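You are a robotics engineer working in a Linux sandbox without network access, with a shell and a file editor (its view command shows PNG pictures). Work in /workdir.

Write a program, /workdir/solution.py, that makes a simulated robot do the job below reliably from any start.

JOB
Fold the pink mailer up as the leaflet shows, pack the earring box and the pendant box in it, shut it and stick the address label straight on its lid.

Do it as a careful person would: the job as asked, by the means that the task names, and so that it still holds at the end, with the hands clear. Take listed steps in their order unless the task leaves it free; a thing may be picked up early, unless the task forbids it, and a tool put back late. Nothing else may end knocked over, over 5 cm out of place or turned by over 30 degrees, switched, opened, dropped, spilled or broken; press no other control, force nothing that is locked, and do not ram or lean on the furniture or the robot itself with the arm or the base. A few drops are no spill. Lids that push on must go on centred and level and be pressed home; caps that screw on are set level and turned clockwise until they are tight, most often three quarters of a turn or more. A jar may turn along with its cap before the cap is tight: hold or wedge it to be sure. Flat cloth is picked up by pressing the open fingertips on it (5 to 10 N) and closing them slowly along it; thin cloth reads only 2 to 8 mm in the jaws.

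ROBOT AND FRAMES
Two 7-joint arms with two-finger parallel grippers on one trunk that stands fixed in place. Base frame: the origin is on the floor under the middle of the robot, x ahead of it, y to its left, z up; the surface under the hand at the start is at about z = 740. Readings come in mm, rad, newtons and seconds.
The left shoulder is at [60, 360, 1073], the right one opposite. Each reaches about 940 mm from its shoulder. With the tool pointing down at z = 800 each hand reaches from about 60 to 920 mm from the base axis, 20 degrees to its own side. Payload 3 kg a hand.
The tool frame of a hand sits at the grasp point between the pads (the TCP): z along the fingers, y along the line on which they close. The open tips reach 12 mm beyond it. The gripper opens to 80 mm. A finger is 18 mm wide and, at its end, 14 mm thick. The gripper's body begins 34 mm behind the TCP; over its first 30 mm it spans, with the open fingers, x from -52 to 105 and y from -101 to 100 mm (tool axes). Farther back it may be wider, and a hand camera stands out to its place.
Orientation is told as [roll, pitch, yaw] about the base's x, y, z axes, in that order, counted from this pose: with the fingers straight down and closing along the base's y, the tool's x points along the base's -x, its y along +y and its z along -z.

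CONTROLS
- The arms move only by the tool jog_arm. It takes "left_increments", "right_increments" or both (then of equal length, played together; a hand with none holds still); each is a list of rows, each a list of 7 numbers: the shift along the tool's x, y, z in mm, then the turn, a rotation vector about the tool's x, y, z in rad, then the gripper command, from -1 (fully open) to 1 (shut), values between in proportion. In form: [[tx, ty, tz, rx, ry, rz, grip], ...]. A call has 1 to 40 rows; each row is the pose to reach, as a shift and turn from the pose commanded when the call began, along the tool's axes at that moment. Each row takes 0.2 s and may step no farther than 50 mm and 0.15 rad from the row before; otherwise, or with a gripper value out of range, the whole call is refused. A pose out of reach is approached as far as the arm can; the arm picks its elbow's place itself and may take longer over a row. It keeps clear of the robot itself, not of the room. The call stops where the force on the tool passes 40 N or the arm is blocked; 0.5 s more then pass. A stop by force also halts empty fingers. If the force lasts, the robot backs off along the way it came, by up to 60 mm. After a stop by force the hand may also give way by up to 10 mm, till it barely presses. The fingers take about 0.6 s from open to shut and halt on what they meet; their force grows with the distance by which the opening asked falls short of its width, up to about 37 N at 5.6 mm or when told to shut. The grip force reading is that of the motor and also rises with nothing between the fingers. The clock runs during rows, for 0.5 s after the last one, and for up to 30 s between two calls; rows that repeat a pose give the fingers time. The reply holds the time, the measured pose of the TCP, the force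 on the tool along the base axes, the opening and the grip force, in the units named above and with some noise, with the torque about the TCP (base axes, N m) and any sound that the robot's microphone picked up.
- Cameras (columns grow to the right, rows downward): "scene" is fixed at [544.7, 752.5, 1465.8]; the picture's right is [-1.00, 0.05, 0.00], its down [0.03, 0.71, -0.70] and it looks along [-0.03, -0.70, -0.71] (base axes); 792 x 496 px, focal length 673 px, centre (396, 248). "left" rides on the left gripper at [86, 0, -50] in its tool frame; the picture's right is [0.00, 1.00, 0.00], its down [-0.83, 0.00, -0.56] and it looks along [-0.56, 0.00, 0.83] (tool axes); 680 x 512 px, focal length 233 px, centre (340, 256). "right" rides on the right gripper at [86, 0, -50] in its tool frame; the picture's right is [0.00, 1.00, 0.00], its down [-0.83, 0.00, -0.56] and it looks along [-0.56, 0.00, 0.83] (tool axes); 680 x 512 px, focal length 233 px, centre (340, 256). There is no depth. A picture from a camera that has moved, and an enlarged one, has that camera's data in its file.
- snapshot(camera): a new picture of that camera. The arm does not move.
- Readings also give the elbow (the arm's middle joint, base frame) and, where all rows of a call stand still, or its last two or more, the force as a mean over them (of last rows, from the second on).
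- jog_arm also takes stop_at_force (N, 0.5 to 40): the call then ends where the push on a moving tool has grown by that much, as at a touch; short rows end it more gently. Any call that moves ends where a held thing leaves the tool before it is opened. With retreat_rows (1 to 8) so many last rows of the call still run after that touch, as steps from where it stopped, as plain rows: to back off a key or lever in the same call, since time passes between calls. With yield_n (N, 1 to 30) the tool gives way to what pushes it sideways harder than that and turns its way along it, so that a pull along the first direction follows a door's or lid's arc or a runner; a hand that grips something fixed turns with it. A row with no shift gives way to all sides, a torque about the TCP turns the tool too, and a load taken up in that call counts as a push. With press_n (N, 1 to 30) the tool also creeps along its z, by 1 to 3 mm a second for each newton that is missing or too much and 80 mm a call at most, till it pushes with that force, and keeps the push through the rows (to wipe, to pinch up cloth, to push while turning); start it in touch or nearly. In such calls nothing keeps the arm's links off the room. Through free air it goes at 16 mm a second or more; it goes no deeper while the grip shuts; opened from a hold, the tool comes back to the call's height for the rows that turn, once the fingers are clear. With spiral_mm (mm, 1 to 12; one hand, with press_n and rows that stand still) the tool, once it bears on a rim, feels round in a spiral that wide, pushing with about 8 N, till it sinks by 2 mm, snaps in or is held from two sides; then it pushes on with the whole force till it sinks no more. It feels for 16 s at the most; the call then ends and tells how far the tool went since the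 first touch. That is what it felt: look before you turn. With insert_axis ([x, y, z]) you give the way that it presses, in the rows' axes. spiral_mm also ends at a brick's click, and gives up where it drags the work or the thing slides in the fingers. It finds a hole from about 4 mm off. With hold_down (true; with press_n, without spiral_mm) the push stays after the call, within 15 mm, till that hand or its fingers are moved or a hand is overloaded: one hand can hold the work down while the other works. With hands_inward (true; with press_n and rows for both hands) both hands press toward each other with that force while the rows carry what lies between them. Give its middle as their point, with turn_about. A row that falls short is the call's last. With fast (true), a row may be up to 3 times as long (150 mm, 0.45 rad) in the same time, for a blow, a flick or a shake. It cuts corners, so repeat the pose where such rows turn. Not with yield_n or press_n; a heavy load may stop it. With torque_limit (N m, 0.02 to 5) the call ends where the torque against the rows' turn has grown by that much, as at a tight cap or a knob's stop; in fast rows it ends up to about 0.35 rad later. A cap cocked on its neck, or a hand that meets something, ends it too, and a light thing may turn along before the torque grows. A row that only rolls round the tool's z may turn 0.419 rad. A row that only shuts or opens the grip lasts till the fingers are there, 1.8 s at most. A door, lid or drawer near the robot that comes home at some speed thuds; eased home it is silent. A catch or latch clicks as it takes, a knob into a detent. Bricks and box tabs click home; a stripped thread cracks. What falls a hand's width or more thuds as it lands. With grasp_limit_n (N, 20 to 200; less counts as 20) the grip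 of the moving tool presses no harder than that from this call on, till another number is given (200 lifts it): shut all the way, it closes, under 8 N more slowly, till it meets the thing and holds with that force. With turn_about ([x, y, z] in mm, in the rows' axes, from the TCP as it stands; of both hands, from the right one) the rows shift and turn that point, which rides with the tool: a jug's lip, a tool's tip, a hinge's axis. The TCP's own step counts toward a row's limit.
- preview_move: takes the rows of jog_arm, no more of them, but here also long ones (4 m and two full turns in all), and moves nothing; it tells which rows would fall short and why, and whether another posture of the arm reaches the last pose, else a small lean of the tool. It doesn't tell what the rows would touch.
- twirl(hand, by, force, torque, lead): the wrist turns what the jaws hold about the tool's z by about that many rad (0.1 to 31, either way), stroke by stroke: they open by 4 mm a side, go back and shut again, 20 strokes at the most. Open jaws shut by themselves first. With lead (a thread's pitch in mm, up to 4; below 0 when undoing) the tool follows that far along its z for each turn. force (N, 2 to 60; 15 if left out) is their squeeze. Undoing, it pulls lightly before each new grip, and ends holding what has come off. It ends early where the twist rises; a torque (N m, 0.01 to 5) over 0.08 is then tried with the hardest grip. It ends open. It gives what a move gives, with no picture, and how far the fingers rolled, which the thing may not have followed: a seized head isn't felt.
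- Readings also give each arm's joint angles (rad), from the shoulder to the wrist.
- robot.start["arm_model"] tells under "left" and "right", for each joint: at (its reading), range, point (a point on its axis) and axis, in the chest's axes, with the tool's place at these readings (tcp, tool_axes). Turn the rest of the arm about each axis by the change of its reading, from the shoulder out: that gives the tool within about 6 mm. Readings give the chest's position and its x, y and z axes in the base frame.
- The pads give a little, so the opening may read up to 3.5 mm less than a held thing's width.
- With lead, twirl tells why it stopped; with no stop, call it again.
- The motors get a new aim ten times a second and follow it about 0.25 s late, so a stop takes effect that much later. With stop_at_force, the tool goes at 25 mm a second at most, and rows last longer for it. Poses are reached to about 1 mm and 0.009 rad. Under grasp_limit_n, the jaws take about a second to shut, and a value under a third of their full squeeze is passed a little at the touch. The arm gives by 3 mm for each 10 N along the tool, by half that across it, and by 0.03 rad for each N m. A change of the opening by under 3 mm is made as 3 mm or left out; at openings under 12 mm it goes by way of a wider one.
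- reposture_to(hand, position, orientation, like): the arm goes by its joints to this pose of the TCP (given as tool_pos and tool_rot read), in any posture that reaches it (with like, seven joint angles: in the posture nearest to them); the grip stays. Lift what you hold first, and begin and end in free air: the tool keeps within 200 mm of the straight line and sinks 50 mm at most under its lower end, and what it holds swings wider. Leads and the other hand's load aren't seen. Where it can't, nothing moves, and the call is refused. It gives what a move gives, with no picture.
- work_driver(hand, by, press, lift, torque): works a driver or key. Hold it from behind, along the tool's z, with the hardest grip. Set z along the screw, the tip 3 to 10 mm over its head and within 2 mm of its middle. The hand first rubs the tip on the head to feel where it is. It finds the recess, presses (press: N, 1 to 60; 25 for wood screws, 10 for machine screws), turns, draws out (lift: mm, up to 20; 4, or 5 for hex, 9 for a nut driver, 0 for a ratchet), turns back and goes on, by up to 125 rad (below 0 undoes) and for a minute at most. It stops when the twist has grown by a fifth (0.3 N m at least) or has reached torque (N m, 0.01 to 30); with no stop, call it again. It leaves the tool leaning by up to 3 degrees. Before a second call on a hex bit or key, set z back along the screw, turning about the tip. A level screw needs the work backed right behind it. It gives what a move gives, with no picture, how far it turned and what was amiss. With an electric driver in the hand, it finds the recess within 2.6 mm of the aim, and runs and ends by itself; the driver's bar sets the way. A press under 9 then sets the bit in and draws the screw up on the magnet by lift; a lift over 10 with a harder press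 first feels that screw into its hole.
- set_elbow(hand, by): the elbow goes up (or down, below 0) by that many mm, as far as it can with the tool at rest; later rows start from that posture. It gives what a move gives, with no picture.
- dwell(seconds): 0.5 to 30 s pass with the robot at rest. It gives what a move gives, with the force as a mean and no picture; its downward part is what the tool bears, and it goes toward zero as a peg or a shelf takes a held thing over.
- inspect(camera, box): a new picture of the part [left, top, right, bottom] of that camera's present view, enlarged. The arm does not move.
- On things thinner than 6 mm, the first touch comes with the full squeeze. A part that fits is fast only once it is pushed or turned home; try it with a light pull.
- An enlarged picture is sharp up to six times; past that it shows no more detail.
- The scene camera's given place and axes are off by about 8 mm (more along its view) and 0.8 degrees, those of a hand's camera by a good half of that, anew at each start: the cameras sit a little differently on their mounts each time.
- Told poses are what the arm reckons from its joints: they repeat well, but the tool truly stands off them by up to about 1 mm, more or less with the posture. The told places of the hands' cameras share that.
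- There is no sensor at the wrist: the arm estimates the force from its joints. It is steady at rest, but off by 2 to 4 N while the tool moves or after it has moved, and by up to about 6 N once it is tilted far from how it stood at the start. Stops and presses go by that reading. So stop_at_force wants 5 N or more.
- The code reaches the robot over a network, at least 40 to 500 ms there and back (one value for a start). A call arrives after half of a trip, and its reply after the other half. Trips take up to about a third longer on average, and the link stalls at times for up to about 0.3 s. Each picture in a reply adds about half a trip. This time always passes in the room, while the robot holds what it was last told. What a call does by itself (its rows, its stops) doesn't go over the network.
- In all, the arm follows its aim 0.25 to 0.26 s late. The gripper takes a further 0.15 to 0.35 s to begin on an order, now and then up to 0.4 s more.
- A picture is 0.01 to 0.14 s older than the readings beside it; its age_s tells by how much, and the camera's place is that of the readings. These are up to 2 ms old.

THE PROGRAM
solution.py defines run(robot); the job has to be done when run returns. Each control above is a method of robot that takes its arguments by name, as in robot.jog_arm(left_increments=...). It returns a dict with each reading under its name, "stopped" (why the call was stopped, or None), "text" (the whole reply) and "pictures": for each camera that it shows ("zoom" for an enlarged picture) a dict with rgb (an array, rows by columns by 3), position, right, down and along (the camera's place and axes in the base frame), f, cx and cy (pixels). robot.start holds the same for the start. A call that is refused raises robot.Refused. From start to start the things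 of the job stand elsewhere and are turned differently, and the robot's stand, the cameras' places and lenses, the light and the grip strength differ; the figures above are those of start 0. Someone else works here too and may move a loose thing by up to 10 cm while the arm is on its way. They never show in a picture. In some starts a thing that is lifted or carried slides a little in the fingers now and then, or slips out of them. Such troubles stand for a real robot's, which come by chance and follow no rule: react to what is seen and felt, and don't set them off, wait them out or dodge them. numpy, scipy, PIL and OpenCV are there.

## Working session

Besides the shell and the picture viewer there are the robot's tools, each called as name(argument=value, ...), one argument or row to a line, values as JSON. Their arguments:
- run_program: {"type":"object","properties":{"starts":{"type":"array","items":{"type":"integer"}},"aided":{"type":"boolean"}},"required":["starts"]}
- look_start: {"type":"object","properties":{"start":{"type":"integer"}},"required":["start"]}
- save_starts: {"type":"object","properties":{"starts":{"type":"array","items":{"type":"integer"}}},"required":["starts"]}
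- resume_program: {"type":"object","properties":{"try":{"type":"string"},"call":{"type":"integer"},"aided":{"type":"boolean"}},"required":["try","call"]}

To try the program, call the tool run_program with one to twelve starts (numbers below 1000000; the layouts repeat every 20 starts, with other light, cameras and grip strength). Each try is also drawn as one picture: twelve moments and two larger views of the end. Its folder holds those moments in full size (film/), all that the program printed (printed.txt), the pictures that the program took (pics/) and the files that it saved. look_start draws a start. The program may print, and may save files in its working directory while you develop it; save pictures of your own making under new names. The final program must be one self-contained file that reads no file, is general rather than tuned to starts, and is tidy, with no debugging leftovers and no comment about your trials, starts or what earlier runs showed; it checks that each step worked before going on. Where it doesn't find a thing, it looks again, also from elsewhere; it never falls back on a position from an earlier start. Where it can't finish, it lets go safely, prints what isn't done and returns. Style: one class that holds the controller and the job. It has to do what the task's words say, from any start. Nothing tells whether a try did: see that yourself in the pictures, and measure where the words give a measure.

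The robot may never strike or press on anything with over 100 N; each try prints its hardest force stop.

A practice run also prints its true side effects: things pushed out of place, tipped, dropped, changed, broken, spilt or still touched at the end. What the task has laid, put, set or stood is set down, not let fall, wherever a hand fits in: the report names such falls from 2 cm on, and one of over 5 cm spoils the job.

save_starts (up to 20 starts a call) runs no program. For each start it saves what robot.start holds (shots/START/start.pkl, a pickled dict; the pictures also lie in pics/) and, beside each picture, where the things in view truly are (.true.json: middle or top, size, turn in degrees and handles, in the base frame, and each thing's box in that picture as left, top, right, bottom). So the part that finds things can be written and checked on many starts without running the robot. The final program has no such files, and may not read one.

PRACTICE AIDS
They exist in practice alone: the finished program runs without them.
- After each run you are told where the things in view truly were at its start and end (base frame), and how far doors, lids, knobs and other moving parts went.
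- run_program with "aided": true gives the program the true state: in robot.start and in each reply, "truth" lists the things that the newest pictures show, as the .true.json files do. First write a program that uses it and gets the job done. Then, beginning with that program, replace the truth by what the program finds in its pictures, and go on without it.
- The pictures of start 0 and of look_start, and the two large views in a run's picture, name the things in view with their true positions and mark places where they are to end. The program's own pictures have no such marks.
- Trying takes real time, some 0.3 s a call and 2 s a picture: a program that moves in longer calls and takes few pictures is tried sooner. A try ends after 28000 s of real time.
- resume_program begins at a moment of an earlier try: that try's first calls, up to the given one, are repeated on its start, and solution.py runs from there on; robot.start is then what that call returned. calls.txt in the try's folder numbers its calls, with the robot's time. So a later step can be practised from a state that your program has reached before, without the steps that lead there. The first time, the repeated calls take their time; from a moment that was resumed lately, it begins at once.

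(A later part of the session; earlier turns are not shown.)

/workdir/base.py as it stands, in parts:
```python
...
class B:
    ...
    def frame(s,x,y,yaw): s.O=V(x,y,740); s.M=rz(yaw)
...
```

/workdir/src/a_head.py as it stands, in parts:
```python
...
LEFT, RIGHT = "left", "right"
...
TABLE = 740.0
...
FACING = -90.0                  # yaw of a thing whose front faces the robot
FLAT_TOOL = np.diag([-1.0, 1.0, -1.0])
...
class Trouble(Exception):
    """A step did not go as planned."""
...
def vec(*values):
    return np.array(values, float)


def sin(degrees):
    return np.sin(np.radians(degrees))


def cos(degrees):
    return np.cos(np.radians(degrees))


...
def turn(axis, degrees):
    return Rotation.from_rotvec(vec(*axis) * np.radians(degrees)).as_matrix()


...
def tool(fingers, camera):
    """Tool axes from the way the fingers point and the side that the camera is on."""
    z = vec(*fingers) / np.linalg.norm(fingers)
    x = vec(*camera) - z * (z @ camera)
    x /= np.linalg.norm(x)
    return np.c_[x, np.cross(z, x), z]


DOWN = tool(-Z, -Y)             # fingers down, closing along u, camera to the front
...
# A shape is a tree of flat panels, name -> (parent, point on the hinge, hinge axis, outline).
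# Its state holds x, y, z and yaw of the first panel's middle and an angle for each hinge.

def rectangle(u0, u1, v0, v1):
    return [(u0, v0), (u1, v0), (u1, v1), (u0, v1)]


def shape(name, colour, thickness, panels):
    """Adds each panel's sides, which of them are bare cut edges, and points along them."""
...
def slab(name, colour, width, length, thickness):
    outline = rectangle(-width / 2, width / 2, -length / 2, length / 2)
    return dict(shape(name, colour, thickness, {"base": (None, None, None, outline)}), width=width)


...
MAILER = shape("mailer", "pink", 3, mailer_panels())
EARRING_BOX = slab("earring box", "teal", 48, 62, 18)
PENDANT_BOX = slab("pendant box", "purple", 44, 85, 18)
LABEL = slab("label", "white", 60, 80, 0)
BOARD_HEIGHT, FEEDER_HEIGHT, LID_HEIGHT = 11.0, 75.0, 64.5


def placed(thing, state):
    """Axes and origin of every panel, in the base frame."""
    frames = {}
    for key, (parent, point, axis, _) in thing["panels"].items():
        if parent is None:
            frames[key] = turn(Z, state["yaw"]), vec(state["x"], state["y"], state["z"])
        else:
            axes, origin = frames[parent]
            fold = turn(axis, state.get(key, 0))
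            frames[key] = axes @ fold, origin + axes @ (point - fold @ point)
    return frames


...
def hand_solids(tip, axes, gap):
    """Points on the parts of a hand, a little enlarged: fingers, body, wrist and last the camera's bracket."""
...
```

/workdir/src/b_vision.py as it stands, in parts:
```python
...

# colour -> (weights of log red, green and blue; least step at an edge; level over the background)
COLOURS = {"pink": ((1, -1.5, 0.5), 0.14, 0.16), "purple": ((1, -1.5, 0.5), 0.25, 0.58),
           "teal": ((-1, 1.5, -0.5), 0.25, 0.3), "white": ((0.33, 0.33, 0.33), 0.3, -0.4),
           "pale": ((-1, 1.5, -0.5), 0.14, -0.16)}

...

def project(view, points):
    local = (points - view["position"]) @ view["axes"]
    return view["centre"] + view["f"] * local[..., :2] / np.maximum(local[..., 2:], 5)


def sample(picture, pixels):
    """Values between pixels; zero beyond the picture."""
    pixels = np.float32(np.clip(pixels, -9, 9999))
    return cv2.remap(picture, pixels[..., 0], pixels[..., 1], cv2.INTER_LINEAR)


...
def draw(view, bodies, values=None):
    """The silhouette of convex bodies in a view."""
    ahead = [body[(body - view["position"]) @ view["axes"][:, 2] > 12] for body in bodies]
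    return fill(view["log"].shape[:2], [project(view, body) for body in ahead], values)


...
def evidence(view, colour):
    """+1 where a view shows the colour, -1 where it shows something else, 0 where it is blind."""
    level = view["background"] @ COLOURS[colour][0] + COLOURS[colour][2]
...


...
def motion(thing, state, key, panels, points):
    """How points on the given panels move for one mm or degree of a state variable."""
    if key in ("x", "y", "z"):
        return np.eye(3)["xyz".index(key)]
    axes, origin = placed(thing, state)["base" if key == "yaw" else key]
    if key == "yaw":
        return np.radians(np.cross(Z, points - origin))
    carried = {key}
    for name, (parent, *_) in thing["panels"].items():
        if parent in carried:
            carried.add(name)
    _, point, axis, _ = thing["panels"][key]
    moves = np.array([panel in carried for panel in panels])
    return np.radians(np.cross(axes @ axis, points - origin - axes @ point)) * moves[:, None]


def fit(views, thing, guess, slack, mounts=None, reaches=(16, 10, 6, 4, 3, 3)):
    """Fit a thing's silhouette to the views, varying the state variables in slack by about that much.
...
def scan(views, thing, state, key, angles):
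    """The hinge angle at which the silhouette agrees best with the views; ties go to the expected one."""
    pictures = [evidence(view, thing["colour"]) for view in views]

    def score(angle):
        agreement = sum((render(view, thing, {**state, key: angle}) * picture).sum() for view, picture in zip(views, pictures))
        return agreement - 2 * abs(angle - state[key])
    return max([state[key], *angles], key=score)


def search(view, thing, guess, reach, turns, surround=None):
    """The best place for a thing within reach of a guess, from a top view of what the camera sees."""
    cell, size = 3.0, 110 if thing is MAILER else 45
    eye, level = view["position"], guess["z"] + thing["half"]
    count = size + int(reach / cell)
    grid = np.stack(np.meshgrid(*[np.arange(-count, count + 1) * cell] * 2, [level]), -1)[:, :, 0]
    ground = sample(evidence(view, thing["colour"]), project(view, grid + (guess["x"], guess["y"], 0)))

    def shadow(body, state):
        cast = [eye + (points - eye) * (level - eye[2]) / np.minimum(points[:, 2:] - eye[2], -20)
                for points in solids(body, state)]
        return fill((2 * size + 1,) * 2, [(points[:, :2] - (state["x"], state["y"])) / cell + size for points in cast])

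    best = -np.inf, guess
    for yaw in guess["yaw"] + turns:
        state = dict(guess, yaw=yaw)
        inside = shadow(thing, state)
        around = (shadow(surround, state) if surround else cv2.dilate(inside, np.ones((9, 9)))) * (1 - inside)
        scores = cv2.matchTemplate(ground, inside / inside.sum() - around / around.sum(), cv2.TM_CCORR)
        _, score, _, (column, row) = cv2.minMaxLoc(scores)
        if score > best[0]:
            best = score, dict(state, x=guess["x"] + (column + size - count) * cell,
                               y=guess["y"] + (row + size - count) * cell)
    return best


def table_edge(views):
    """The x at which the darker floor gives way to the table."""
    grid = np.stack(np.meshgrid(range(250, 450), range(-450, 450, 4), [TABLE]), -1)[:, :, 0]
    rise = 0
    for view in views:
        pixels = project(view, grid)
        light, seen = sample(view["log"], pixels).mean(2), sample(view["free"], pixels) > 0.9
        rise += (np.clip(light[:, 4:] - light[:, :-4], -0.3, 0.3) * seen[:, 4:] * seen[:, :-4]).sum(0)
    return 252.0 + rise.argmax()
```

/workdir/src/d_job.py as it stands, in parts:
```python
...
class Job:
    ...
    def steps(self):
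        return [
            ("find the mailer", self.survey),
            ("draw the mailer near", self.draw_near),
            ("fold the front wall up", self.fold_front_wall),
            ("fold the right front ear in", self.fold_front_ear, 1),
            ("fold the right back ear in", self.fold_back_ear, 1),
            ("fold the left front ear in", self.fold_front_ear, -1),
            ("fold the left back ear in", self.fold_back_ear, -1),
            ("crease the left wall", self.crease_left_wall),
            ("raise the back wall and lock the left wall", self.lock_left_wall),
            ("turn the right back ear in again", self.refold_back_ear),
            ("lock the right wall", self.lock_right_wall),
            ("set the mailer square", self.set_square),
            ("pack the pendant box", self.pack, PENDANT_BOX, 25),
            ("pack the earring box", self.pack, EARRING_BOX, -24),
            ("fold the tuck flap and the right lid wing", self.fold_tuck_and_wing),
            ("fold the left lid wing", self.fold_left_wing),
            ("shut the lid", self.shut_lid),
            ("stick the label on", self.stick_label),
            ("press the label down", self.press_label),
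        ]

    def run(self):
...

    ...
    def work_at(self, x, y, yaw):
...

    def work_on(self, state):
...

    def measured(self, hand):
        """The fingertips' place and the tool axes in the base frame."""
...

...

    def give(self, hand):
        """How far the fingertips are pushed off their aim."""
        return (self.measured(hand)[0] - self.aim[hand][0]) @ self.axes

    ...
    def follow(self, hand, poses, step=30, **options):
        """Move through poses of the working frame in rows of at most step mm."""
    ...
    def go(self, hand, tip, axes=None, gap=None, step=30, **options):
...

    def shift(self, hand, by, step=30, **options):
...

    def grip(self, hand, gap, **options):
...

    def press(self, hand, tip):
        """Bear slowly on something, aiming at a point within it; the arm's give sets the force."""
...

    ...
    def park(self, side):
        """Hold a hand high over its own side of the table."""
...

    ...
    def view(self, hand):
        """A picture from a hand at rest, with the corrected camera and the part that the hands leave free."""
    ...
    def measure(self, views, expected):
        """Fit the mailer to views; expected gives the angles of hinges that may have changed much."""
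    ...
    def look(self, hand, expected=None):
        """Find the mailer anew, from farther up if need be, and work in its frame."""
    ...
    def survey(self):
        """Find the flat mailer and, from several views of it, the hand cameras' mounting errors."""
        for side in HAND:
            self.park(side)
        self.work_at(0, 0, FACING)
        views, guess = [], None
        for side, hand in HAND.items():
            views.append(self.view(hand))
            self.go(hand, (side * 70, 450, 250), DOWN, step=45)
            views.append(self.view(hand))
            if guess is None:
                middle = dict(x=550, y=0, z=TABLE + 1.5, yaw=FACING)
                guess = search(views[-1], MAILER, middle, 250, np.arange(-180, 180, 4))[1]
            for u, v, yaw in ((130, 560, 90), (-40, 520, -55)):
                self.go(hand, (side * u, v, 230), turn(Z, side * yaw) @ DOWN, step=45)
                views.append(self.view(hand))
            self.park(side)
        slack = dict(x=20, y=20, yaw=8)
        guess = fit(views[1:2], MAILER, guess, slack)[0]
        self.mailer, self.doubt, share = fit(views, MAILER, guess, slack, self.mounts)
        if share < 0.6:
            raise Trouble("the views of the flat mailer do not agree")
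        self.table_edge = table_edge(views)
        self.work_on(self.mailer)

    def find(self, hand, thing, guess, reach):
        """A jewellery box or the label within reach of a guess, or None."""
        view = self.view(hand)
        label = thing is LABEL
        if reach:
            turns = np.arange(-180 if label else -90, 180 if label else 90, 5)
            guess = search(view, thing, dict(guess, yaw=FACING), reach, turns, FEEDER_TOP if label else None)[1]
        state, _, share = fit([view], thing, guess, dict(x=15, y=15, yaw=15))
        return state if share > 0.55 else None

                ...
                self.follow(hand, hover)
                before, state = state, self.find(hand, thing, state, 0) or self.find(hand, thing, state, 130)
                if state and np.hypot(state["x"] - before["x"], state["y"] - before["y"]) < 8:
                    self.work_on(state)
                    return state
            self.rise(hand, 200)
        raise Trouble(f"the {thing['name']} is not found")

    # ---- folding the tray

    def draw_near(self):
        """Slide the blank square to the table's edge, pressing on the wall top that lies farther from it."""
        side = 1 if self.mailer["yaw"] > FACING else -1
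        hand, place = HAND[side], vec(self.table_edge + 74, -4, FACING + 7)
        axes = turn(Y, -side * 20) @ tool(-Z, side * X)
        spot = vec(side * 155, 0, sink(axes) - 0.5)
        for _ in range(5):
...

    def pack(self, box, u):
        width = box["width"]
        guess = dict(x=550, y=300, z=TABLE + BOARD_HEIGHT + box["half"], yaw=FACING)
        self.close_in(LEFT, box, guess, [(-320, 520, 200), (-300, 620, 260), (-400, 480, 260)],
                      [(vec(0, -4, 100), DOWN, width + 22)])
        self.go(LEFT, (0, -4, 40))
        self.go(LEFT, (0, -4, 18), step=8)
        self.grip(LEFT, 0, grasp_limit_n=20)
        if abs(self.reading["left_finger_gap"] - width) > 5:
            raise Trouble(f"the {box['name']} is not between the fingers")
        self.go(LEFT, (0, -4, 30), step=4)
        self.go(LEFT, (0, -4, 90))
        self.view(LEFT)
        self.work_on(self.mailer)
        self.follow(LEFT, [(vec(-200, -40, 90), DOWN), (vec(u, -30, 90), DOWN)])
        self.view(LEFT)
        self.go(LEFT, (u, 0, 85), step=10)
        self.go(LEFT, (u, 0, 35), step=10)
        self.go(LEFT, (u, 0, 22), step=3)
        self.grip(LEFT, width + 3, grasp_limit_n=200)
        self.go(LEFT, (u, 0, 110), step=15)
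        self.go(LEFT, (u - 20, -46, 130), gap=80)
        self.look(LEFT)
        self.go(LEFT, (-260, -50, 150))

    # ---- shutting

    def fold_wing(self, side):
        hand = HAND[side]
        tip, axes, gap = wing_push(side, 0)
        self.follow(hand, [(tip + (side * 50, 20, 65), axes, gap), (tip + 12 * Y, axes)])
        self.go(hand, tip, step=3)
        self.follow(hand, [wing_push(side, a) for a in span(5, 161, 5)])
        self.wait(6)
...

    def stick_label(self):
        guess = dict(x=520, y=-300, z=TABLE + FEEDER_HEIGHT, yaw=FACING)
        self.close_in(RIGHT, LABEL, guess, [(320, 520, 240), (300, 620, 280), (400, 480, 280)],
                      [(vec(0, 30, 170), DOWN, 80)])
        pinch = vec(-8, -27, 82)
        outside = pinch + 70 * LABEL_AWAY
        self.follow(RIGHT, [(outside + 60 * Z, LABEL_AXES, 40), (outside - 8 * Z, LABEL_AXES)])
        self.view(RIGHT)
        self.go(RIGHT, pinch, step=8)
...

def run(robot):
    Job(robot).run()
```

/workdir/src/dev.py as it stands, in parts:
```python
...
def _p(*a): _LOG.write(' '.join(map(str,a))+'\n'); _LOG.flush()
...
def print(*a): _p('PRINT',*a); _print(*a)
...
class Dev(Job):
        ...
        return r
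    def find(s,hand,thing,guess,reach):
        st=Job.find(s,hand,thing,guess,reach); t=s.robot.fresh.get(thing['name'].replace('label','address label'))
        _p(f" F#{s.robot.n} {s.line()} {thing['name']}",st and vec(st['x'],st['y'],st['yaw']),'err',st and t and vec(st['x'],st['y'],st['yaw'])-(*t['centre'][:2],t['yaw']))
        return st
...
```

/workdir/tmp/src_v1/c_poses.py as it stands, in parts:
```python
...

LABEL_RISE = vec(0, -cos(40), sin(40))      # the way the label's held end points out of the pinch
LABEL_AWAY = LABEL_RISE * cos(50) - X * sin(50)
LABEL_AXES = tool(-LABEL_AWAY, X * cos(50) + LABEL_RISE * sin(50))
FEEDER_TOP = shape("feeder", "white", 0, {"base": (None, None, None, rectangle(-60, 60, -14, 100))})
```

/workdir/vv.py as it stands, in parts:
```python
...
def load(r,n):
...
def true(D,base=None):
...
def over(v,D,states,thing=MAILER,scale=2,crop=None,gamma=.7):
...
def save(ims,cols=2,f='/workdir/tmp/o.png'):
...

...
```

View /workdir/tmp/o.png

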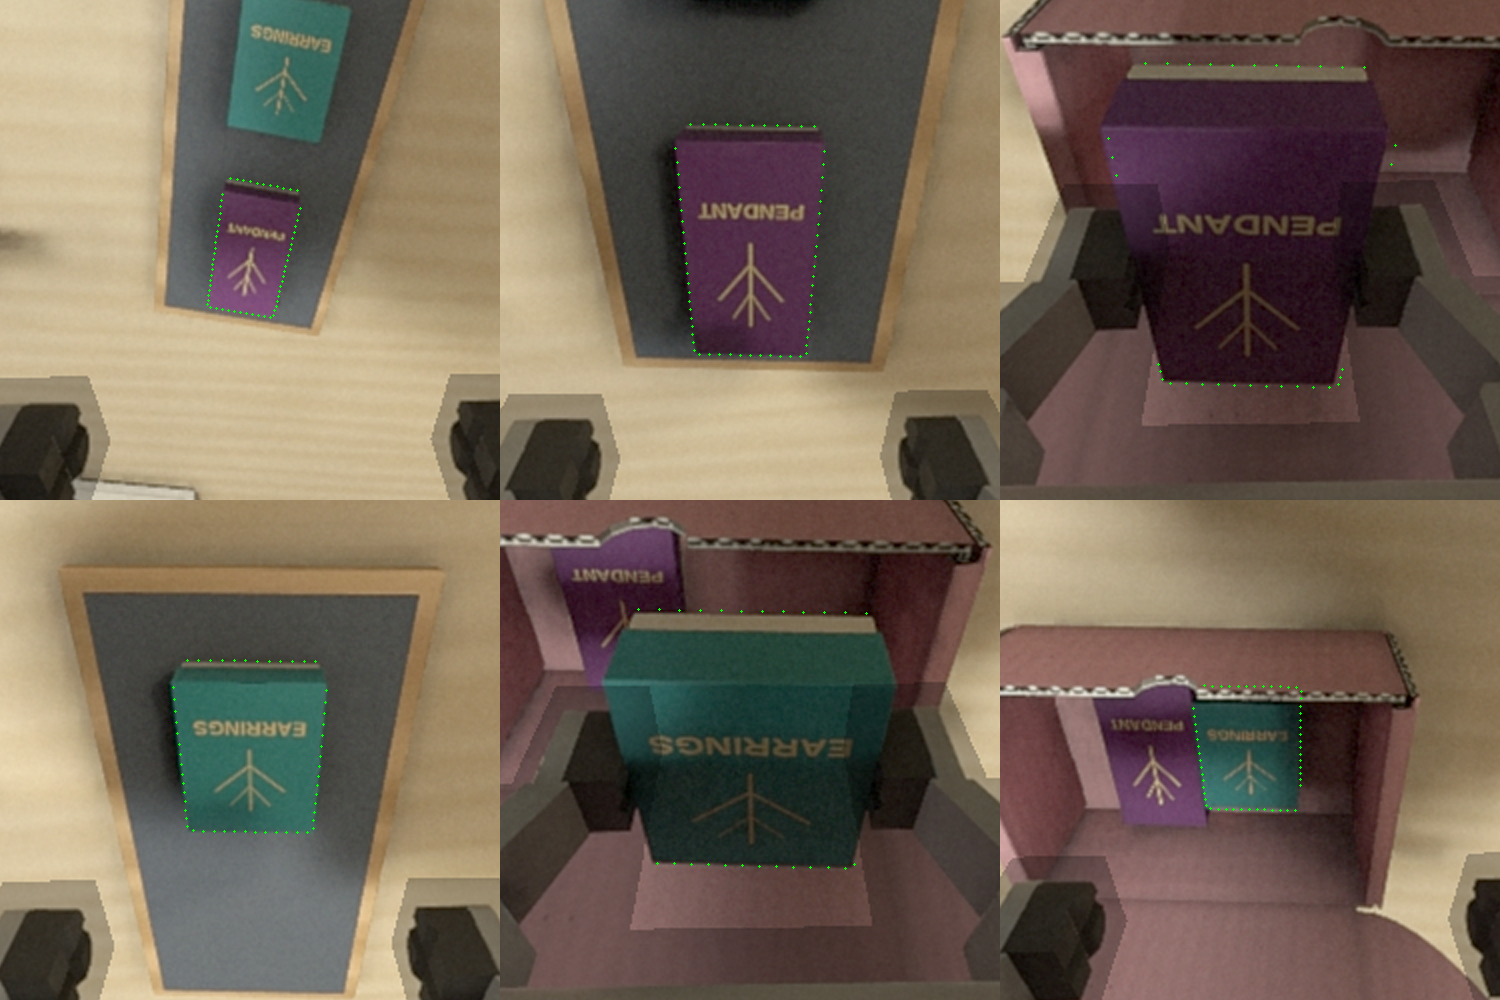

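```bash
cd /workdir && ls shots | tr '\n' ' '; cat > /tmp/k.py <<'E'
from vv import *
import json
W=dict(pale=vec(-1,.5,.5),br=vec(-1,0,1),lum=vec(.33,.33,.33),pink=vec(1,-1.5,.5))
for n in sorted(map(int,__import__('os').listdir('shots')))[:20]:
    S=pickle.load(open(f'shots/{n}/start.pkl','rb')); p=S['pictures']['right']
    T=json.load(open(glob.glob(f'shots/{n}/pics/*scene*.true.json')[0])); T=T['things'] if isinstance(T,dict) else T
    T2=json.load(open(glob.glob(f'shots/{n}/pics/*right*.true.json')[0])); T2=T2['things'] if isinstance(T2,dict) else T2
    T={t['name']:t for t in T+T2}
    v=dict(f=p['f'],centre=vec(p['cx'],p['cy'])-.5,position=vec(*p['position']),axes=np.c_[p['right'],p['down'],p['along']],log=np.log(np.float32(p['rgb'])+8))
    def px(t,us,vs,z):
        P=np.array([[vec(*t['centre'][:2],z)+turn(Z,t['yaw'])@vec(u,w,0) for u in us] for w in vs]); return sample(v['log'],project(v,P)).reshape(-1,3)
    if 'address label' not in T: print(n,'no label'); continue
    tb=project(v,np.stack(np.meshgrid(range(380,860,8),range(-520,520,8),[TABLE]),-1)[:,:,0]); ok=(tb>5).all(-1)&(tb<(675,330)).all(-1); bg=np.median(sample(v['log'],tb)[ok],0)
    L=px(T['address label'],range(-22,23,4),range(-32,33,4),815); F=px(T['address label'],range(-45,46,5),range(52,85,4),815); M=px(T['pink mailer'],range(-60,61,10),range(-40,41,10),743)
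    print(n,*[f"{k}: L{np.percentile((L-bg)@w,[15,50]).round(2).tolist()} F{np.percentile((F-bg)@w,[15,50,85]).round(2).tolist()} M{np.median((M-bg)@w):.2f} |" for k,w in W.items() if k in('pale','lum')])
E
./k
```

```text
0 1 10 11 12 13 14 15 16 17 18 19 2 3 4 5 6 7 8 9 0 pale: L[0.03, 0.11] F[0.24, 0.3, 0.32] M-0.00 | lum: L[-1.16, -0.71] F[-1.61, -1.34, -1.06] M0.10 |
1 pale: L[0.1, 0.13] F[0.25, 0.3, 0.33] M-0.03 | lum: L[-0.74, -0.44] F[-1.38, -1.09, -0.9] M0.14 |
2 pale: L[0.2, 0.22] F[0.19, 0.22, 0.25] M0.03 | lum: L[-0.14, 0.01] F[-1.66, -1.6, -1.55] M0.08 |
3 pale: L[0.2, 0.22] F[0.25, 0.27, 0.3] M-0.03 | lum: L[-0.24, 0.22] F[-1.27, -1.1, -0.98] M0.13 |
4 pale: L[0.2, 0.22] F[0.2, 0.28, 0.32] M-0.03 | lum: L[-0.24, 0.09] F[-1.67, -1.4, -1.02] M0.15 |
5 pale: L[0.16, 0.19] F[0.18, 0.26, 0.3] M-0.04 | lum: L[-0.36, -0.05] F[-1.67, -1.34, -0.98] M0.12 |
6 pale: L[0.19, 0.22] F[0.19, 0.27, 0.3] M-0.01 | lum: L[-0.05, 0.17] F[-1.52, -1.13, -0.91] M0.12 |
7 pale: L[0.12, 0.17] F[0.18, 0.21, 0.27] M-0.03 | lum: L[-0.53, -0.26] F[-1.63, -1.57, -1.32] M0.16 |
8 pale: L[0.07, 0.12] F[0.19, 0.24, 0.28] M-0.03 | lum: L[-0.98, -0.53] F[-1.65, -1.55, -1.24] M0.16 |
9 pale: L[0.17, 0.19] F[0.29, 0.3, 0.31] M-0.02 | lum: L[-5.1, -0.07] F[-0.83, -0.79, -0.75] M0.13 |
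10 pale: L[0.12, 0.17] F[0.22, 0.28, 0.3] M0.10 | lum: L[-0.86, -0.17] F[-1.3, -1.0, -0.8] M0.07 |
11 pale: L[0.11, 0.14] F[0.19, 0.22, 0.28] M-0.02 | lum: L[-0.75, -0.5] F[-1.7, -1.64, -1.37] M0.14 |
12 pale: L[0.17, 0.19] F[0.22, 0.28, 0.31] M-0.04 | lum: L[-0.2, 0.03] F[-1.43, -1.08, -0.83] M0.11 |
13 pale: L[0.21, 0.29] F[0.29, 0.3, 0.31] M0.01 | lum: L[-5.15, -5.15] F[-1.07, -1.0, -0.93] M0.12 |
14 pale: L[0.07, 0.11] F[0.19, 0.21, 0.23] M0.01 | lum: L[-0.87, -0.47] F[-1.6, -1.57, -1.52] M0.09 |
15 pale: L[0.2, 0.21] F[0.27, 0.3, 0.32] M-0.04 | lum: L[-0.67, 0.26] F[-1.21, -0.91, -0.77] M0.16 |
16 pale: L[0.21, 0.24] F[0.3, 0.32, 0.34] M-0.04 | lum: L[0.08, 0.3] F[-0.76, -0.72, -0.69] M0.12 |
17 pale: L[0.22, 0.23] F[0.29, 0.31, 0.33] M-0.02 | lum: L[-0.07, 0.12] F[-1.08, -0.97, -0.88] M0.16 |
18 pale: L[0.2, 0.22] F[0.28, 0.3, 0.32] M-0.03 | lum: L[0.04, 0.24] F[-1.08, -0.9, -0.75] M0.13 |
19 pale: L[0.13, 0.14] F[0.24, 0.25, 0.26] M0.13 | lum: L[-5.37, -0.19] F[-0.82, -0.77, -0.71] M0.06 |
```

```bash
cd /workdir && python3 - <<'E'
s=open('src/a_head.py').read()
s=s.replace('''EARRING_BOX = slab("earring box", "teal", 48, 62, 18)
PENDANT_BOX = slab("pendant box", "purple", 44, 85, 18)
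LABEL = slab("label", "white", 60, 80, 0)
BOARD_HEIGHT, FEEDER_HEIGHT, LID_HEIGHT = 11.0, 75.0, 64.5
''','''EARRING_BOX = slab("earring box", "teal", 48, 62, 12)       # the coloured lids only
PENDANT_BOX = slab("pendant box", "purple", 44, 85, 12)
LABEL = slab("label", "white", 60, 80, 0)
LOOSE_LABEL = slab("label", "pale", 60, 80, 0)              # against the mailer or the table
FEEDER_TOP = shape("feeder", "not slate", 0, {"base": (None, None, None, rectangle(-60, 60, -14, 100))})
BOX_LID_HEIGHT = 12.0           # the middle of a jewellery box's lid over its underside
BOARD_HEIGHT, FEEDER_HEIGHT, LID_HEIGHT = 11.0, 75.0, 64.5
''')
open('src/a_head.py','w').write(s)
s=open('src/c_poses.py').read()
s=s.replace('''FEEDER_TOP = shape("feeder", "white", 0, {"base": (None, None, None, rectangle(-60, 60, -14, 100))})
''','')
open('src/c_poses.py','w').write(s)
s=open('src/b_vision.py').read()
s=s.replace('''"pale": ((-1, 1.5, -0.5), 0.14, -0.16)}''','''"pale": ((-1, 1, 0), 0.08, 0.05), "not slate": ((3.3, -1.15, -1.15), 0.5, -1.3)}''')
s=s.replace('sample(evidence(view, thing["colour"]), project(view, grid','sample(evidence(view, (surround or thing)["colour"]), project(view, grid')
s=s.replace('''def project(view''','''def seen_in(view, origin, axes):
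    """A view with its camera told in another frame."""
    return dict(view, position=(view["position"] - origin) @ axes, axes=axes.T @ view["axes"])


def project(view''')
open('src/b_vision.py','w').write(s)
E
cat > /tmp/k.py <<'E'
from vv import *
import json
for n,thing in ((277,PENDANT_BOX),(280,PENDANT_BOX),(287,PENDANT_BOX),(290,PENDANT_BOX),(305,EARRING_BOX),(312,EARRING_BOX),(315,EARRING_BOX),(323,EARRING_BOX),(323,PENDANT_BOX),(398,LABEL)):
    v,D=load('72_0',n); t=D['truth'].get(thing['name'].replace('label','address label'))
    st=dict(x=t['centre'][0],y=t['centre'][1],z=t['centre'][2]+3*(thing is not LABEL),yaw=t['yaw'])
    for sl in (dict(x=10,y=10,yaw=10,z=8),dict(x=10,y=10,yaw=10)):
        s2,d,sh=fit([v],thing,st,sl); print(n,thing['name'][:4],vec(*[s2[k]-st[k] for k in st]),vec(*d.values()),'%.2f'%sh,end=' | ')
    print()
ims=[]
for n in (290,315):
    v,D=load('72_0',n); D['expected']={}; j=Job.__new__(Job); j.mailer=D['mailer']; st,d,sh=j.measure([v],{}); t=D['truth']['pink mailer']; print(n,sh,vec(st['x'],st['y'],st['yaw'])-(*t['centre'][:2],t['yaw']),d['x'],d['y'],d['yaw']); ims.append(over(v,D,[st],scale=1))
save(ims)
v,D=load('72_0',387)
g=dict(x=520,y=-300,z=815,yaw=-90); print(search(v,LABEL,g,300,np.arange(-180,180,5),FEEDER_TOP))
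for n in range(20):
    S=pickle.load(open(f'shots/{n}/start.pkl','rb')); p=S['pictures']['right']
    T=json.load(open(glob.glob(f'shots/{n}/pics/*right*.true.json')[0])); T=T['things'] if isinstance(T,dict) else T; T={t['name']:t for t in T}
    v=dict(camera='right',f=p['f'],centre=vec(p['cx'],p['cy'])-.5,position=vec(*p['position']),axes=np.c_[p['right'],p['down'],p['along']],log=np.log(np.float32(p['rgb'])+8))
    ax=Rotation.from_euler("xyz",S['right_tool_rot']).as_matrix()@FLAT_TOOL; v['free']=np.pad(1-draw(v,hand_solids(vec(*S['right_tool_pos'])+12*ax[:,2],ax,80)[:5])[4:-4,4:-4],4)
    tb=project(v,np.stack(np.meshgrid(range(380,860,8),range(-520,520,8),[TABLE]),-1)[:,:,0]); v['background']=np.median(sample(v['log'],tb)[sample(v['free'],tb)>.9],0)
    sc,st=search(v,LABEL,g,300,np.arange(-180,180,5),FEEDER_TOP); st,d,sh=fit([v],LABEL,st,dict(x=15,y=15,yaw=15)); t=T['address label']
    print(n,'%.2f %.2f'%(sc,sh),vec(st['x'],st['y'],st['yaw'])-(*t['centre'][:2],t['yaw']),t['yaw'],end='; ')
E
./k
```

```text
277 pend [ 1.7 -0.7 -2.   0.2] [1.  0.3 0.5 1.6] 1.00 | 277 pend [ 1.  -0.6  0.   0.2] [0.4 0.2 0.4] 1.00 | 
280 pend [-1.  -0.1  3.3  0.4] [0.3 0.1 0.3 0.7] 0.80 | 280 pend [-0.1  0.1  0.   0.3] [0.2 0.2 0.3] 0.86 | 
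287 pend [-0.  -0.2 -0.5  0.9] [0.3 0.2 0.3 0.3] 0.82 | 287 pend [-0.3  0.5  0.   0.5] [0.1 0.2 0.2] 0.85 | 
290 pend [-0.6 -1.4 -0.4  0.3] [0.3 0.2 0.2 0.3] 0.88 | 290 pend [-0.9 -1.6  0.   0.3] [0.1 0.2 0.2] 0.88 | 
305 earr [ 0.7  0.  -1.4 -0. ] [0.4 0.2 0.4 0.7] 0.81 | 305 earr [ 0.1 -0.   0.   0.1] [0.2 0.2 0.4] 0.83 | 
312 earr [ 0.2 -1.  -1.   0.2] [0.3 0.4 0.5 0.2] 1.00 | 312 earr [-0.7 -1.3  0.   0.3] [0.2 0.5 0.6] 0.92 | 
315 earr [ 1.  -0.4 -1.1 -0.1] [0.3 0.6 0.6 0.2] 1.00 | 315 earr [ 0.1 -1.   0.   0. ] [0.1 0.6 0.6] 0.88 | 
323 earr [ 3.1 -0.5  2.2 -0.8] [0.9 0.3 0.6 1.5] 0.76 | 323 earr [-1.2 -0.9  0.  -0.4] [0.3 0.2 0.6] 0.98 | 
323 pend [ 14.9  -8.4 -15.5  -0.8] [1.1 0.5 0.5 1.2] 0.88 | 323 pend [-0.9 -0.4  0.  -1.1] [0.5 0.3 0.8] 0.45 | 
398 labe [-2.6  1.5  2.9 -0.4] [0.4 0.4 0.3 0.4] 1.00 | 398 labe [-0.2 -0.7  0.  -0.3] [0.2 0.2 0.4] 0.60 | 
290 0.8558951965065502 [-0.6  0.6 -0.1] 0.11751600574299058 0.31697430731575477 0.10245237325977737
315 0.8917748917748918 [-0.3  1.6 -0.4] 0.11752841525304171 0.194794759306203 0.10065591868576501
(1.7379883527755737, {'x': 502.0, 'y': -294.0, 'z': 815, 'yaw': np.int64(-115)})
0 1.43 1.00 [ 0.1 -1.5  0.3] -115.0; 1 1.72 0.50 [ 0.6 -8.3 -0.3] -108.0; 2 1.81 0.57 [-3.6 -5.4 -0.2] -65.0; 3 1.78 0.50 [ 1.9 -9.7  0.6] -62.0; 4 1.78 1.00 [0.9 5.1 0.1] -112.0; 5 1.65 0.79 [ 2.7  1.2 -0.5] -59.0; 6 1.80 0.51 [ 0.2 -6.6 -0. ] -79.0; 7 1.77 0.99 [0.2 3.9 0.2] -74.0; 8 1.66 0.89 [-1.5 -2.8  0.1] -84.0; 9 1.40 1.00 [ 1.7 -0.3  0.3] -68.0; 10 1.63 0.87 [0.7 0.4 0.2] -103.0; 11 1.59 0.77 [-1.1  2.3 -0. ] -75.0; 12 1.74 0.73 [-5.1 -3.3 -3.5] -65.0; 13 1.27 0.17 [ 125.3   75.6 -177.7] -61.0; 14 1.60 1.00 [ 2.4  0.3 -0.6] -99.0; 15 1.81 0.50 [-11.  -10.3  -0.1] -105.0; 16 1.71 0.79 [ 0.1 -2.1  1. ] -102.0; 17 1.79 0.50 [-0.8 -3.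  -0.3] -87.0; 18 1.75 0.57 [-1.4 -5.   0.2] -77.0; 19 1.34 0.21 [134.3 -30.1 179.3] -103.0; 
```

View /workdir/tmp/o.png

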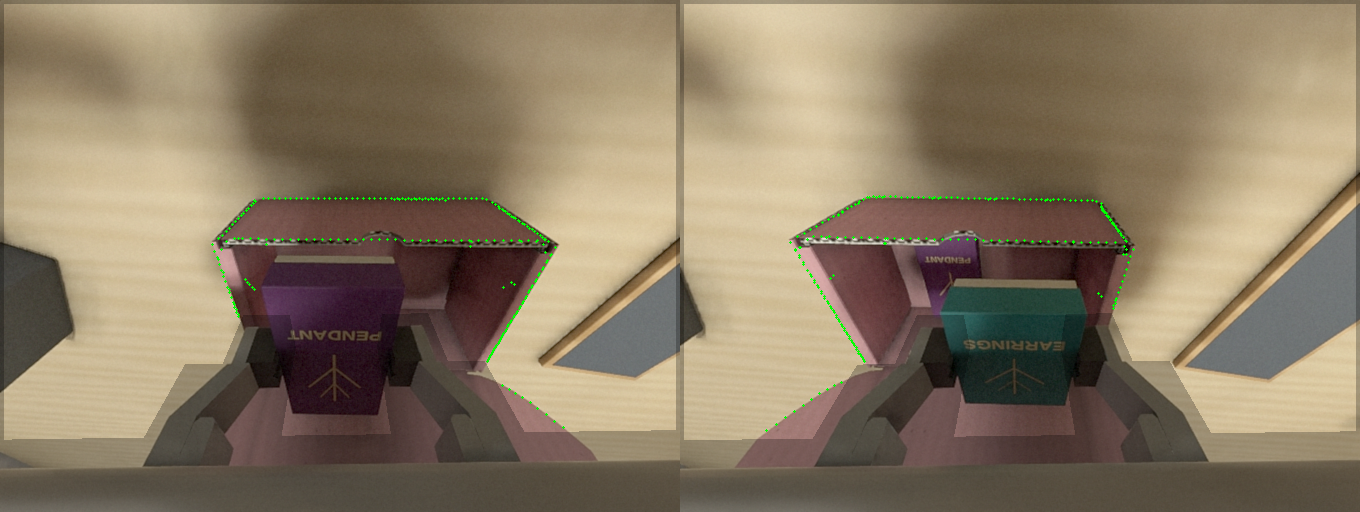

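```bash
cd /workdir && cp -r src tmp/src_v2 && python3 - <<'E'
s=open('src/a_head.py').read()
s=s.replace('''frames[key] = turn(Z, state["yaw"]), vec(state["x"], state["y"], state["z"])''','''frames[key] = turn(Z, state["yaw"]) @ turn(X, state.get("pitch", 0)), middle(state)''')
s=s.replace('''def placed(thing, state):''','''def middle(state):
    return vec(state["x"], state["y"], state["z"])


def placed(thing, state):''')
s=s.replace("# Its state holds x, y, z and yaw of the first panel's middle and an angle for each hinge.","# Its state holds the first panel's x, y, z, yaw and pitch, and an angle for each hinge.")
open('src/a_head.py','w').write(s)
s=open('src/b_vision.py').read()
s=s.replace('''    axes, origin = placed(thing, state)["base" if key == "yaw" else key]
    if key == "yaw":
        return np.radians(np.cross(Z, points - origin))
''','''    if key in ("yaw", "pitch"):
        return np.radians(np.cross(Z if key == "yaw" else turn(Z, state["yaw"]) @ X, points - middle(state)))
    axes, origin = placed(thing, state)[key]
''')
s=s.replace('''def table_edge(views):''','''def locate(view, thing, guess, reach, **slack):
    """A jewellery box or the label at a guess, else within reach of it; None if it is not there."""
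    slack = dict(x=15, y=15, yaw=15, **slack)
    state, _, share = fit([view], thing, guess, slack)
    if share < 0.75:
        turns = np.arange(-180, 180, 5) if thing is LABEL else np.arange(-90, 90, 5)
        guess = search(view, thing, guess, reach, turns, FEEDER_TOP if thing is LABEL else None)[1]
        state, _, share = max((state, _, share), fit([view], thing, guess, slack), key=lambda found: found[2])
    return state if share > 0.45 else None


def table_edge(views):''')
open('src/b_vision.py','w').write(s)
s=open('src/c_poses.py').read()
a=s.index('LABEL_RISE =')
s=s[:a]+'''LABEL_TILT = turn(X, -40)       # the label's axes in the pinch, its held end up and to the front
LABEL_AWAY = LABEL_TILT @ vec(-sin(50), -cos(50), 0)
LABEL_AXES = tool(-LABEL_AWAY, LABEL_TILT @ vec(cos(50), -sin(50), 0))
LABEL_HOLD = vec(8, 27, 0)      # the label's middle from the fingertips, in the label's axes


def label_pinch(tip, slip):
    """The pose that has a label that slipped in the pinch where a well held one would be with this fingertip."""
    back = LABEL_TILT @ turn(Z, -slip["yaw"])
    return (tip + LABEL_TILT @ LABEL_HOLD - back @ (LABEL_HOLD + vec(slip["x"], slip["y"], 0)),
            back @ LABEL_TILT.T @ LABEL_AXES)


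'''
open('src/c_poses.py','w').write(s)
s=open('src/d_job.py').read()
s=s.replace('middle = dict(x=550, y=0, z=TABLE + 1.5, yaw=FACING)','ahead = dict(x=550, y=0, z=TABLE + 1.5, yaw=FACING)').replace('search(views[-1], MAILER, middle, 250','search(views[-1], MAILER, ahead, 250')
s=s.replace('''            ("stick the label on", self.stick_label),
''','''            ("stick the label on", self.stick_label),
''')
a=s.index('    def find(self'); b=s.index('    # ---- folding the tray')
s=s[:a]+'''    def find(self, hand, thing, guess, reach, **slack):
        return locate(self.view(hand), thing, guess, reach, **slack)

    def close_in(self, hand, thing, height, viewpoints, hovers, **slack):
        """Find a thing from one of the viewpoints, then come near by the hovers while it is seen to lie still."""
        for x, y, z in viewpoints:
            self.work_at(x, y, FACING)
            self.go(hand, (0, 0, z), DOWN, gap=80, step=45)
            state, reached = self.find(hand, thing, dict(x=x + 30, y=y, z=TABLE + height, yaw=FACING), 250), 0
            for _ in range(8):
                if state is None:
                    break
                self.work_on(state)
                if reached == len(hovers):
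                    return state
                self.follow(hand, hovers[reached])
                before, state = state, self.find(hand, thing, state, 130, **slack)
                reached += 1
                if state is None or np.hypot(state["x"] - before["x"], state["y"] - before["y"]) > 10:
                    self.shift(hand, max(0, z - 50 - self.tip(hand)[2]) * Z)
                    reached = 0
        raise Trouble(f"the {thing['name']} is not found")

'''+s[b:]
a=s.index('    def pack(self'); b=s.index('    # ---- shutting')
s=s[:a]+'''    def pick(self, box):
        """Lift a jewellery box by its long sides, off the board or the table."""
        state = self.close_in(LEFT, box, BOARD_HEIGHT + BOX_LID_HEIGHT, [(520, 320, 200), (620, 300, 260), (450, 400, 260)],
                              [[(vec(0, -6, 110), DOWN, box["width"] + 24)], [(vec(0, -6, 55), None)]], z=5)
        floor = BOARD_HEIGHT if state["z"] - TABLE - BOX_LID_HEIGHT > BOARD_HEIGHT / 2 else 0
        self.go(LEFT, (0, -6, floor + 28), step=8)
        self.go(LEFT, (0, -6, floor + 7), step=3)
        self.grip(LEFT, 0, grasp_limit_n=20)
        self.require_held(box)
        self.shift(LEFT, 12 * Z, step=4)
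        self.go(LEFT, (0, -6, 88), step=20)
        self.require_held(box)

    def require_held(self, box):
        if abs(self.reading["left_finger_gap"] - box["width"]) > 5:
            raise Trouble(f"the {box['name']} is not between the fingers")

    def pack(self, box, u):
        """Set a jewellery box down in the mailer, so far right of its middle."""
        self.pick(box)
        for hover in ((-190, -60, 88), (u, -30, 88)):
            self.work_on(self.mailer)
            self.go(LEFT, hover, DOWN, step=20)
            self.require_held(box)
            self.look(LEFT)
        x, y, z = self.origin + self.axes @ (self.tip(LEFT) + (0, 6, 5))
        held = self.find(LEFT, box, dict(x=x, y=y, z=z, yaw=self.mailer["yaw"]), 20, z=5, pitch=10)
        if held is None:
            raise Trouble(f"the {box['name']} is not seen in the hand")
        v = min(1, 2 - (self.local(held) - self.tip(LEFT))[1])
        self.go(LEFT, (u, v, 84), DOWN, step=10)
        self.go(LEFT, (u, v, 35), step=8)
        self.go(LEFT, (u, v, 22), step=2)
        self.grip(LEFT, box["width"] + 3, grasp_limit_n=200)
        self.go(LEFT, (u, v, 80), step=15)
        self.go(LEFT, (u, -10, 110), gap=80)
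        x, y, z = self.origin + self.axes @ vec(u, 2, 3 + BOX_LID_HEIGHT)
        lying = self.find(LEFT, box, dict(x=x, y=y, z=z, yaw=self.mailer["yaw"]), 40)
        self.go(LEFT, (u - 20, -46, 130))
        self.go(LEFT, (-260, -50, 150))
        if lying is None:
            raise Trouble(f"the {box['name']} is not seen in the mailer")

'''+s[b:]
s=s.replace('''    def give(self, hand):''','''    def local(self, state):
        """A thing's middle in the working frame."""
        return (middle(state) - self.origin) @ self.axes

    def give(self, hand):''')
a=s.index('    def stick_label(self'); b=s.index('def run(robot)')
s=s[:a]+'''    def peel_label(self):
        """Pinch the end of the label that stands out of the feeder and draw it up and off."""
        pinch = vec(-8, -27, FEEDER_HEIGHT + 7)
        outside = pinch + 70 * LABEL_AWAY
        self.close_in(RIGHT, LABEL, FEEDER_HEIGHT, [(520, -320, 240), (600, -300, 280), (450, -400, 280)],
                      [[(vec(0, 30, 170), DOWN, 80)],
                       [(outside + 60 * Z, LABEL_AXES, 40), (outside - 8 * Z, LABEL_AXES)]])
        self.go(RIGHT, pinch, LABEL_AXES, step=8)
        self.grip(RIGHT, 0)
        self.shift(RIGHT, vec(0, 8, 56), step=2)
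        self.shift(RIGHT, 30 * Z, step=5)

    def label_slip(self):
        """How the label lies in the right hand's pinch, as the left camera sees it."""
        tip, axes = self.measured(RIGHT)
        axes = axes @ LABEL_AXES.T @ LABEL_TILT
        view = seen_in(self.view(LEFT), tip + axes @ LABEL_HOLD, axes)
        slip = locate(view, LOOSE_LABEL, dict(x=0, y=0, z=0, yaw=0), 25, pitch=3)
        if slip is None:
            raise Trouble("the label is not seen in the hand")
        return slip

    def stick_label(self):
        """Touch the label's free end to the lid, bend it down, pin it with the left hand and let go of it."""
        self.work_on(self.mailer)
        self.go(LEFT, (-60, 130, 230), tool(-Z, Y), gap=80, step=45)
        self.peel_label()
        self.work_on(self.mailer)
        self.go(LEFT, (LABEL_PLACE, 90, 200))
        self.look(LEFT)
        self.follow(RIGHT, [(vec(LABEL_PLACE - 8, -7, z), LABEL_AXES) for z in (170, 130)], step=20)
        self.look(LEFT)
        slip = self.label_slip()
        path = [label_pinch(vec(LABEL_PLACE - 8, v, z), slip)
                for v, z in ((-7, 125), (-7, 112), (-15, 102), (-20.5, 93), (-24, 85), (-25.5, 79.5))]
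        self.follow(RIGHT, path, step=2)
        axes = turn(X, -26) @ tool(-Z, Y)
        self.follow(LEFT, [(vec(LABEL_PLACE, 80, 150), axes, 0), (vec(LABEL_PLACE, 60, 130), axes),
                           (vec(LABEL_PLACE, 23, 74), axes)])
        self.press(LEFT, (LABEL_PLACE, 23, 62.5))
        self.follow(RIGHT, [(self.tip(RIGHT) + (0, 3.2, 3.8), None, 16)] * 3)
        self.shift(RIGHT, vec(-8, -28, 0), step=1.5)
        self.shift(RIGHT, vec(-10, -20, 15), step=5)
        self.go(RIGHT, (0, -120, 200))
        self.go(LEFT, (LABEL_PLACE, 23, 80), step=5)
        self.go(LEFT, (-100, 100, 170))
        self.go(RIGHT, (150, -60, 240))
        self.park(1)

    def press_label(self):
        self.go(LEFT, (LABEL_PLACE, 40, 170), tool(-Z, Y), gap=80)
        self.look(LEFT)
        for v in (12, -4, -18, -31):
            self.go(LEFT, (LABEL_PLACE, v, 80), tool(-Z, Y), gap=0)
            self.go(LEFT, (LABEL_PLACE, v, 67), step=5)
            self.press(LEFT, (LABEL_PLACE, v, 58))
            self.go(LEFT, (LABEL_PLACE, v, 80), step=8)
        self.go(LEFT, (LABEL_PLACE, 40, 170), gap=80)
        self.look(LEFT)
        x, y, z = self.origin + self.axes @ vec(LABEL_PLACE, 0, LID_HEIGHT)
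        label = self.find(LEFT, LOOSE_LABEL, dict(x=x, y=y, z=z, yaw=self.mailer["yaw"]), 40)
        self.park(-1)
        if label is None or abs(label["yaw"] - self.mailer["yaw"]) > 8:
            raise Trouble("the label is not seen straight on the lid")


'''+s[b:]
open('src/d_job.py','w').write(s)
s=open('src/a_head.py').read()
s=s.replace("BOX_LID_HEIGHT = 12.0 ","LABEL_PLACE = 21.0              # how far right of the lid's middle the leaflet shows the label\nBOX_LID_HEIGHT = 12.0 ")
open('src/a_head.py','w').write(s)
s=open('src/dev.py').read()
s=s.replace('''    def find(s,hand,thing,guess,reach):
        st=Job.find(s,hand,thing,guess,reach);''','''    def label_slip(s):
        r=Job.label_slip(s); _p(' SLIP',s.robot.n,{k:round(float(v),1) for k,v in r.items()}); return r
    def find(s,hand,thing,guess,reach,**k):
        st=Job.find(s,hand,thing,guess,reach,**k);''').replace("st and vec(st['x'],st['y'],st['yaw']),'err'","st and vec(st['x'],st['y'],st['yaw'],st['z']-740,st.get('pitch',0)),'err'")
open('src/dev.py','w').write(s)
E
./mk2 72_0 12 19
```

```text
resume 072_start0 call 274
```

resume_program(
  try="072_start0",
  call=274,
  aided=true,
)

```text
start 0: the program ran to its end; ended at 647 s after 25 calls; force stops 0; side effects: order pendant is still touched; picture: runs/073_start0/film.png
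truly, at the start (base frame, mm): pink mailer middle [499.0, -15.0, 741.0], turned -111.0 degrees; earring box middle [484.0, 326.0, 760.0], turned -101.0 degrees; pink mailer inside top [503.0, -16.0, 743.0], turned -111.0 degrees; pendant box middle [592.0, 306.0, 760.0], turned -101.0 degrees; address label middle [504.0, -295.0, 815.0], turned -115.0 degrees; order board middle [543.0, 315.0, 745.0], turned -101.0 degrees; label feeder middle [543.0, -313.0, 777.0], turned -115.0 degrees; pink mailer right inner wall middle [436.0, -185.0, 741.0], turned to 0.0 degrees (shut 90.0, open 0.0); pink mailer right wall top middle [447.0, -153.0, 741.0], turned to 0.0 degrees (shut 90.0, open 0.0); pink mailer right outer wall middle [459.0, -122.0, 741.0], turned to -0.0 degrees (shut 90.0, open 0.0); pink mailer right back ear middle [541.0, -141.0, 741.0], turned to 0.0 degrees (shut 90.0, open 0.0); pink mailer left inner wall middle [563.0, 155.0, 741.0], turned to 0.0 degrees (shut 90.0, open 0.0); pink mailer right front ear middle [385.0, -83.0, 741.0], turned to -0.0 degrees (shut 90.0, open 0.0); pink mailer right lid wing middle [623.0, -162.0, 741.0], turned to 0.0 degrees (shut 90.0, open 0.0); pink mailer left wall top middle [551.0, 124.0, 741.0], turned to 0.0 degrees (shut 90.0, open 0.0); pink mailer back wall middle [579.0, -45.0, 741.0], turned to -0.0 degrees (shut 90.0, open 0.0)
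truly, at the end (base frame, mm): pink mailer middle [519.0, 30.0, 741.0], turned -89.0 degrees; earring box middle [484.0, 326.0, 760.0], turned -101.0 degrees; pink mailer inside top [523.0, 31.0, 743.0], turned -89.0 degrees; pendant box middle [498.0, 8.0, 839.0], turned -89.0 degrees; address label middle [504.0, -295.0, 815.0], turned -115.0 degrees; pink mailer right wall top middle [520.0, -50.0, 803.0], turned to 88.4 degrees (shut 90.0, open 0.0); pink mailer front wall middle [464.0, 30.0, 772.0], turned to 89.0 degrees (shut 90.0, open 0.0); pink mailer lid middle [574.0, 31.0, 855.0], turned to -0.0 degrees (shut 90.0, open 0.0); pink mailer right inner wall middle [520.0, -46.0, 773.0], turned to 90.9 degrees (shut 90.0, open 0.0); pink mailer right outer wall middle [520.0, -53.0, 772.0], turned to 89.5 degrees (shut 90.0, open 0.0); pink mailer right lid wing middle [576.0, -63.0, 855.0], turned to 0.6 degrees (shut 90.0, open 0.0); pink mailer right back ear middle [551.0, -49.0, 771.0], turned to 89.5 degrees (shut 90.0, open 0.0); pink mailer back wall middle [573.0, 31.0, 772.0], turned to 89.2 degrees (shut 90.0, open 0.0); pink mailer left wall top middle [518.0, 111.0, 803.0], turned to 76.2 degrees (shut 90.0, open 0.0); pink mailer tuck flap middle [576.0, 31.0, 934.0], turned to 0.0 degrees (shut 90.0, open 0.0); pink mailer left inner wall middle [518.0, 107.0, 774.0], turned to 103.2 degrees (shut 90.0, open 0.0)
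truly, parts that move: pink mailer right inner wall turns from 90 (shut) to 0 (open) degrees: 0 at the start, 0 to 100.4 on the way, 90.9 at the end; pink mailer right wall top turns from 90 (shut) to 0 (open) degrees: 0 at the start, -0.2 to 98.8 on the way, 88.4 at the end; pink mailer right outer wall turns from 90 (shut) to 0 (open) degrees: -0 at the start, -0 to 90.4 on the way, 89.5 at the end; pink mailer right back ear turns from 90 (shut) to 0 (open) degrees: 0 at the start, 0 to 142.2 on the way, 89.5 at the end; pink mailer left inner wall turns from 90 (shut) to 0 (open) degrees: 0 at the start, 0 to 136 on the way, 103.2 at the end; pink mailer right front ear turns from 90 (shut) to 0 (open) degrees: -0 at the start, -0 to 90.6 on the way, 89.5 at the end; pink mailer right lid wing turns from 90 (shut) to 0 (open) degrees: 0 at the start, 0 to 0.6 on the way, 0.6 at the end; pink mailer left wall top turns from 90 (shut) to 0 (open) degrees: 0 at the start, 0 to 86.9 on the way, 76.2 at the end
Could not pack the pendant box: the pendant box is not seen in the hand
Not done: pack the pendant box; pack the earring box; fold the tuck flap and the right lid wing; fold the left lid wing; shut the lid; stick the label on; press the label down
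```

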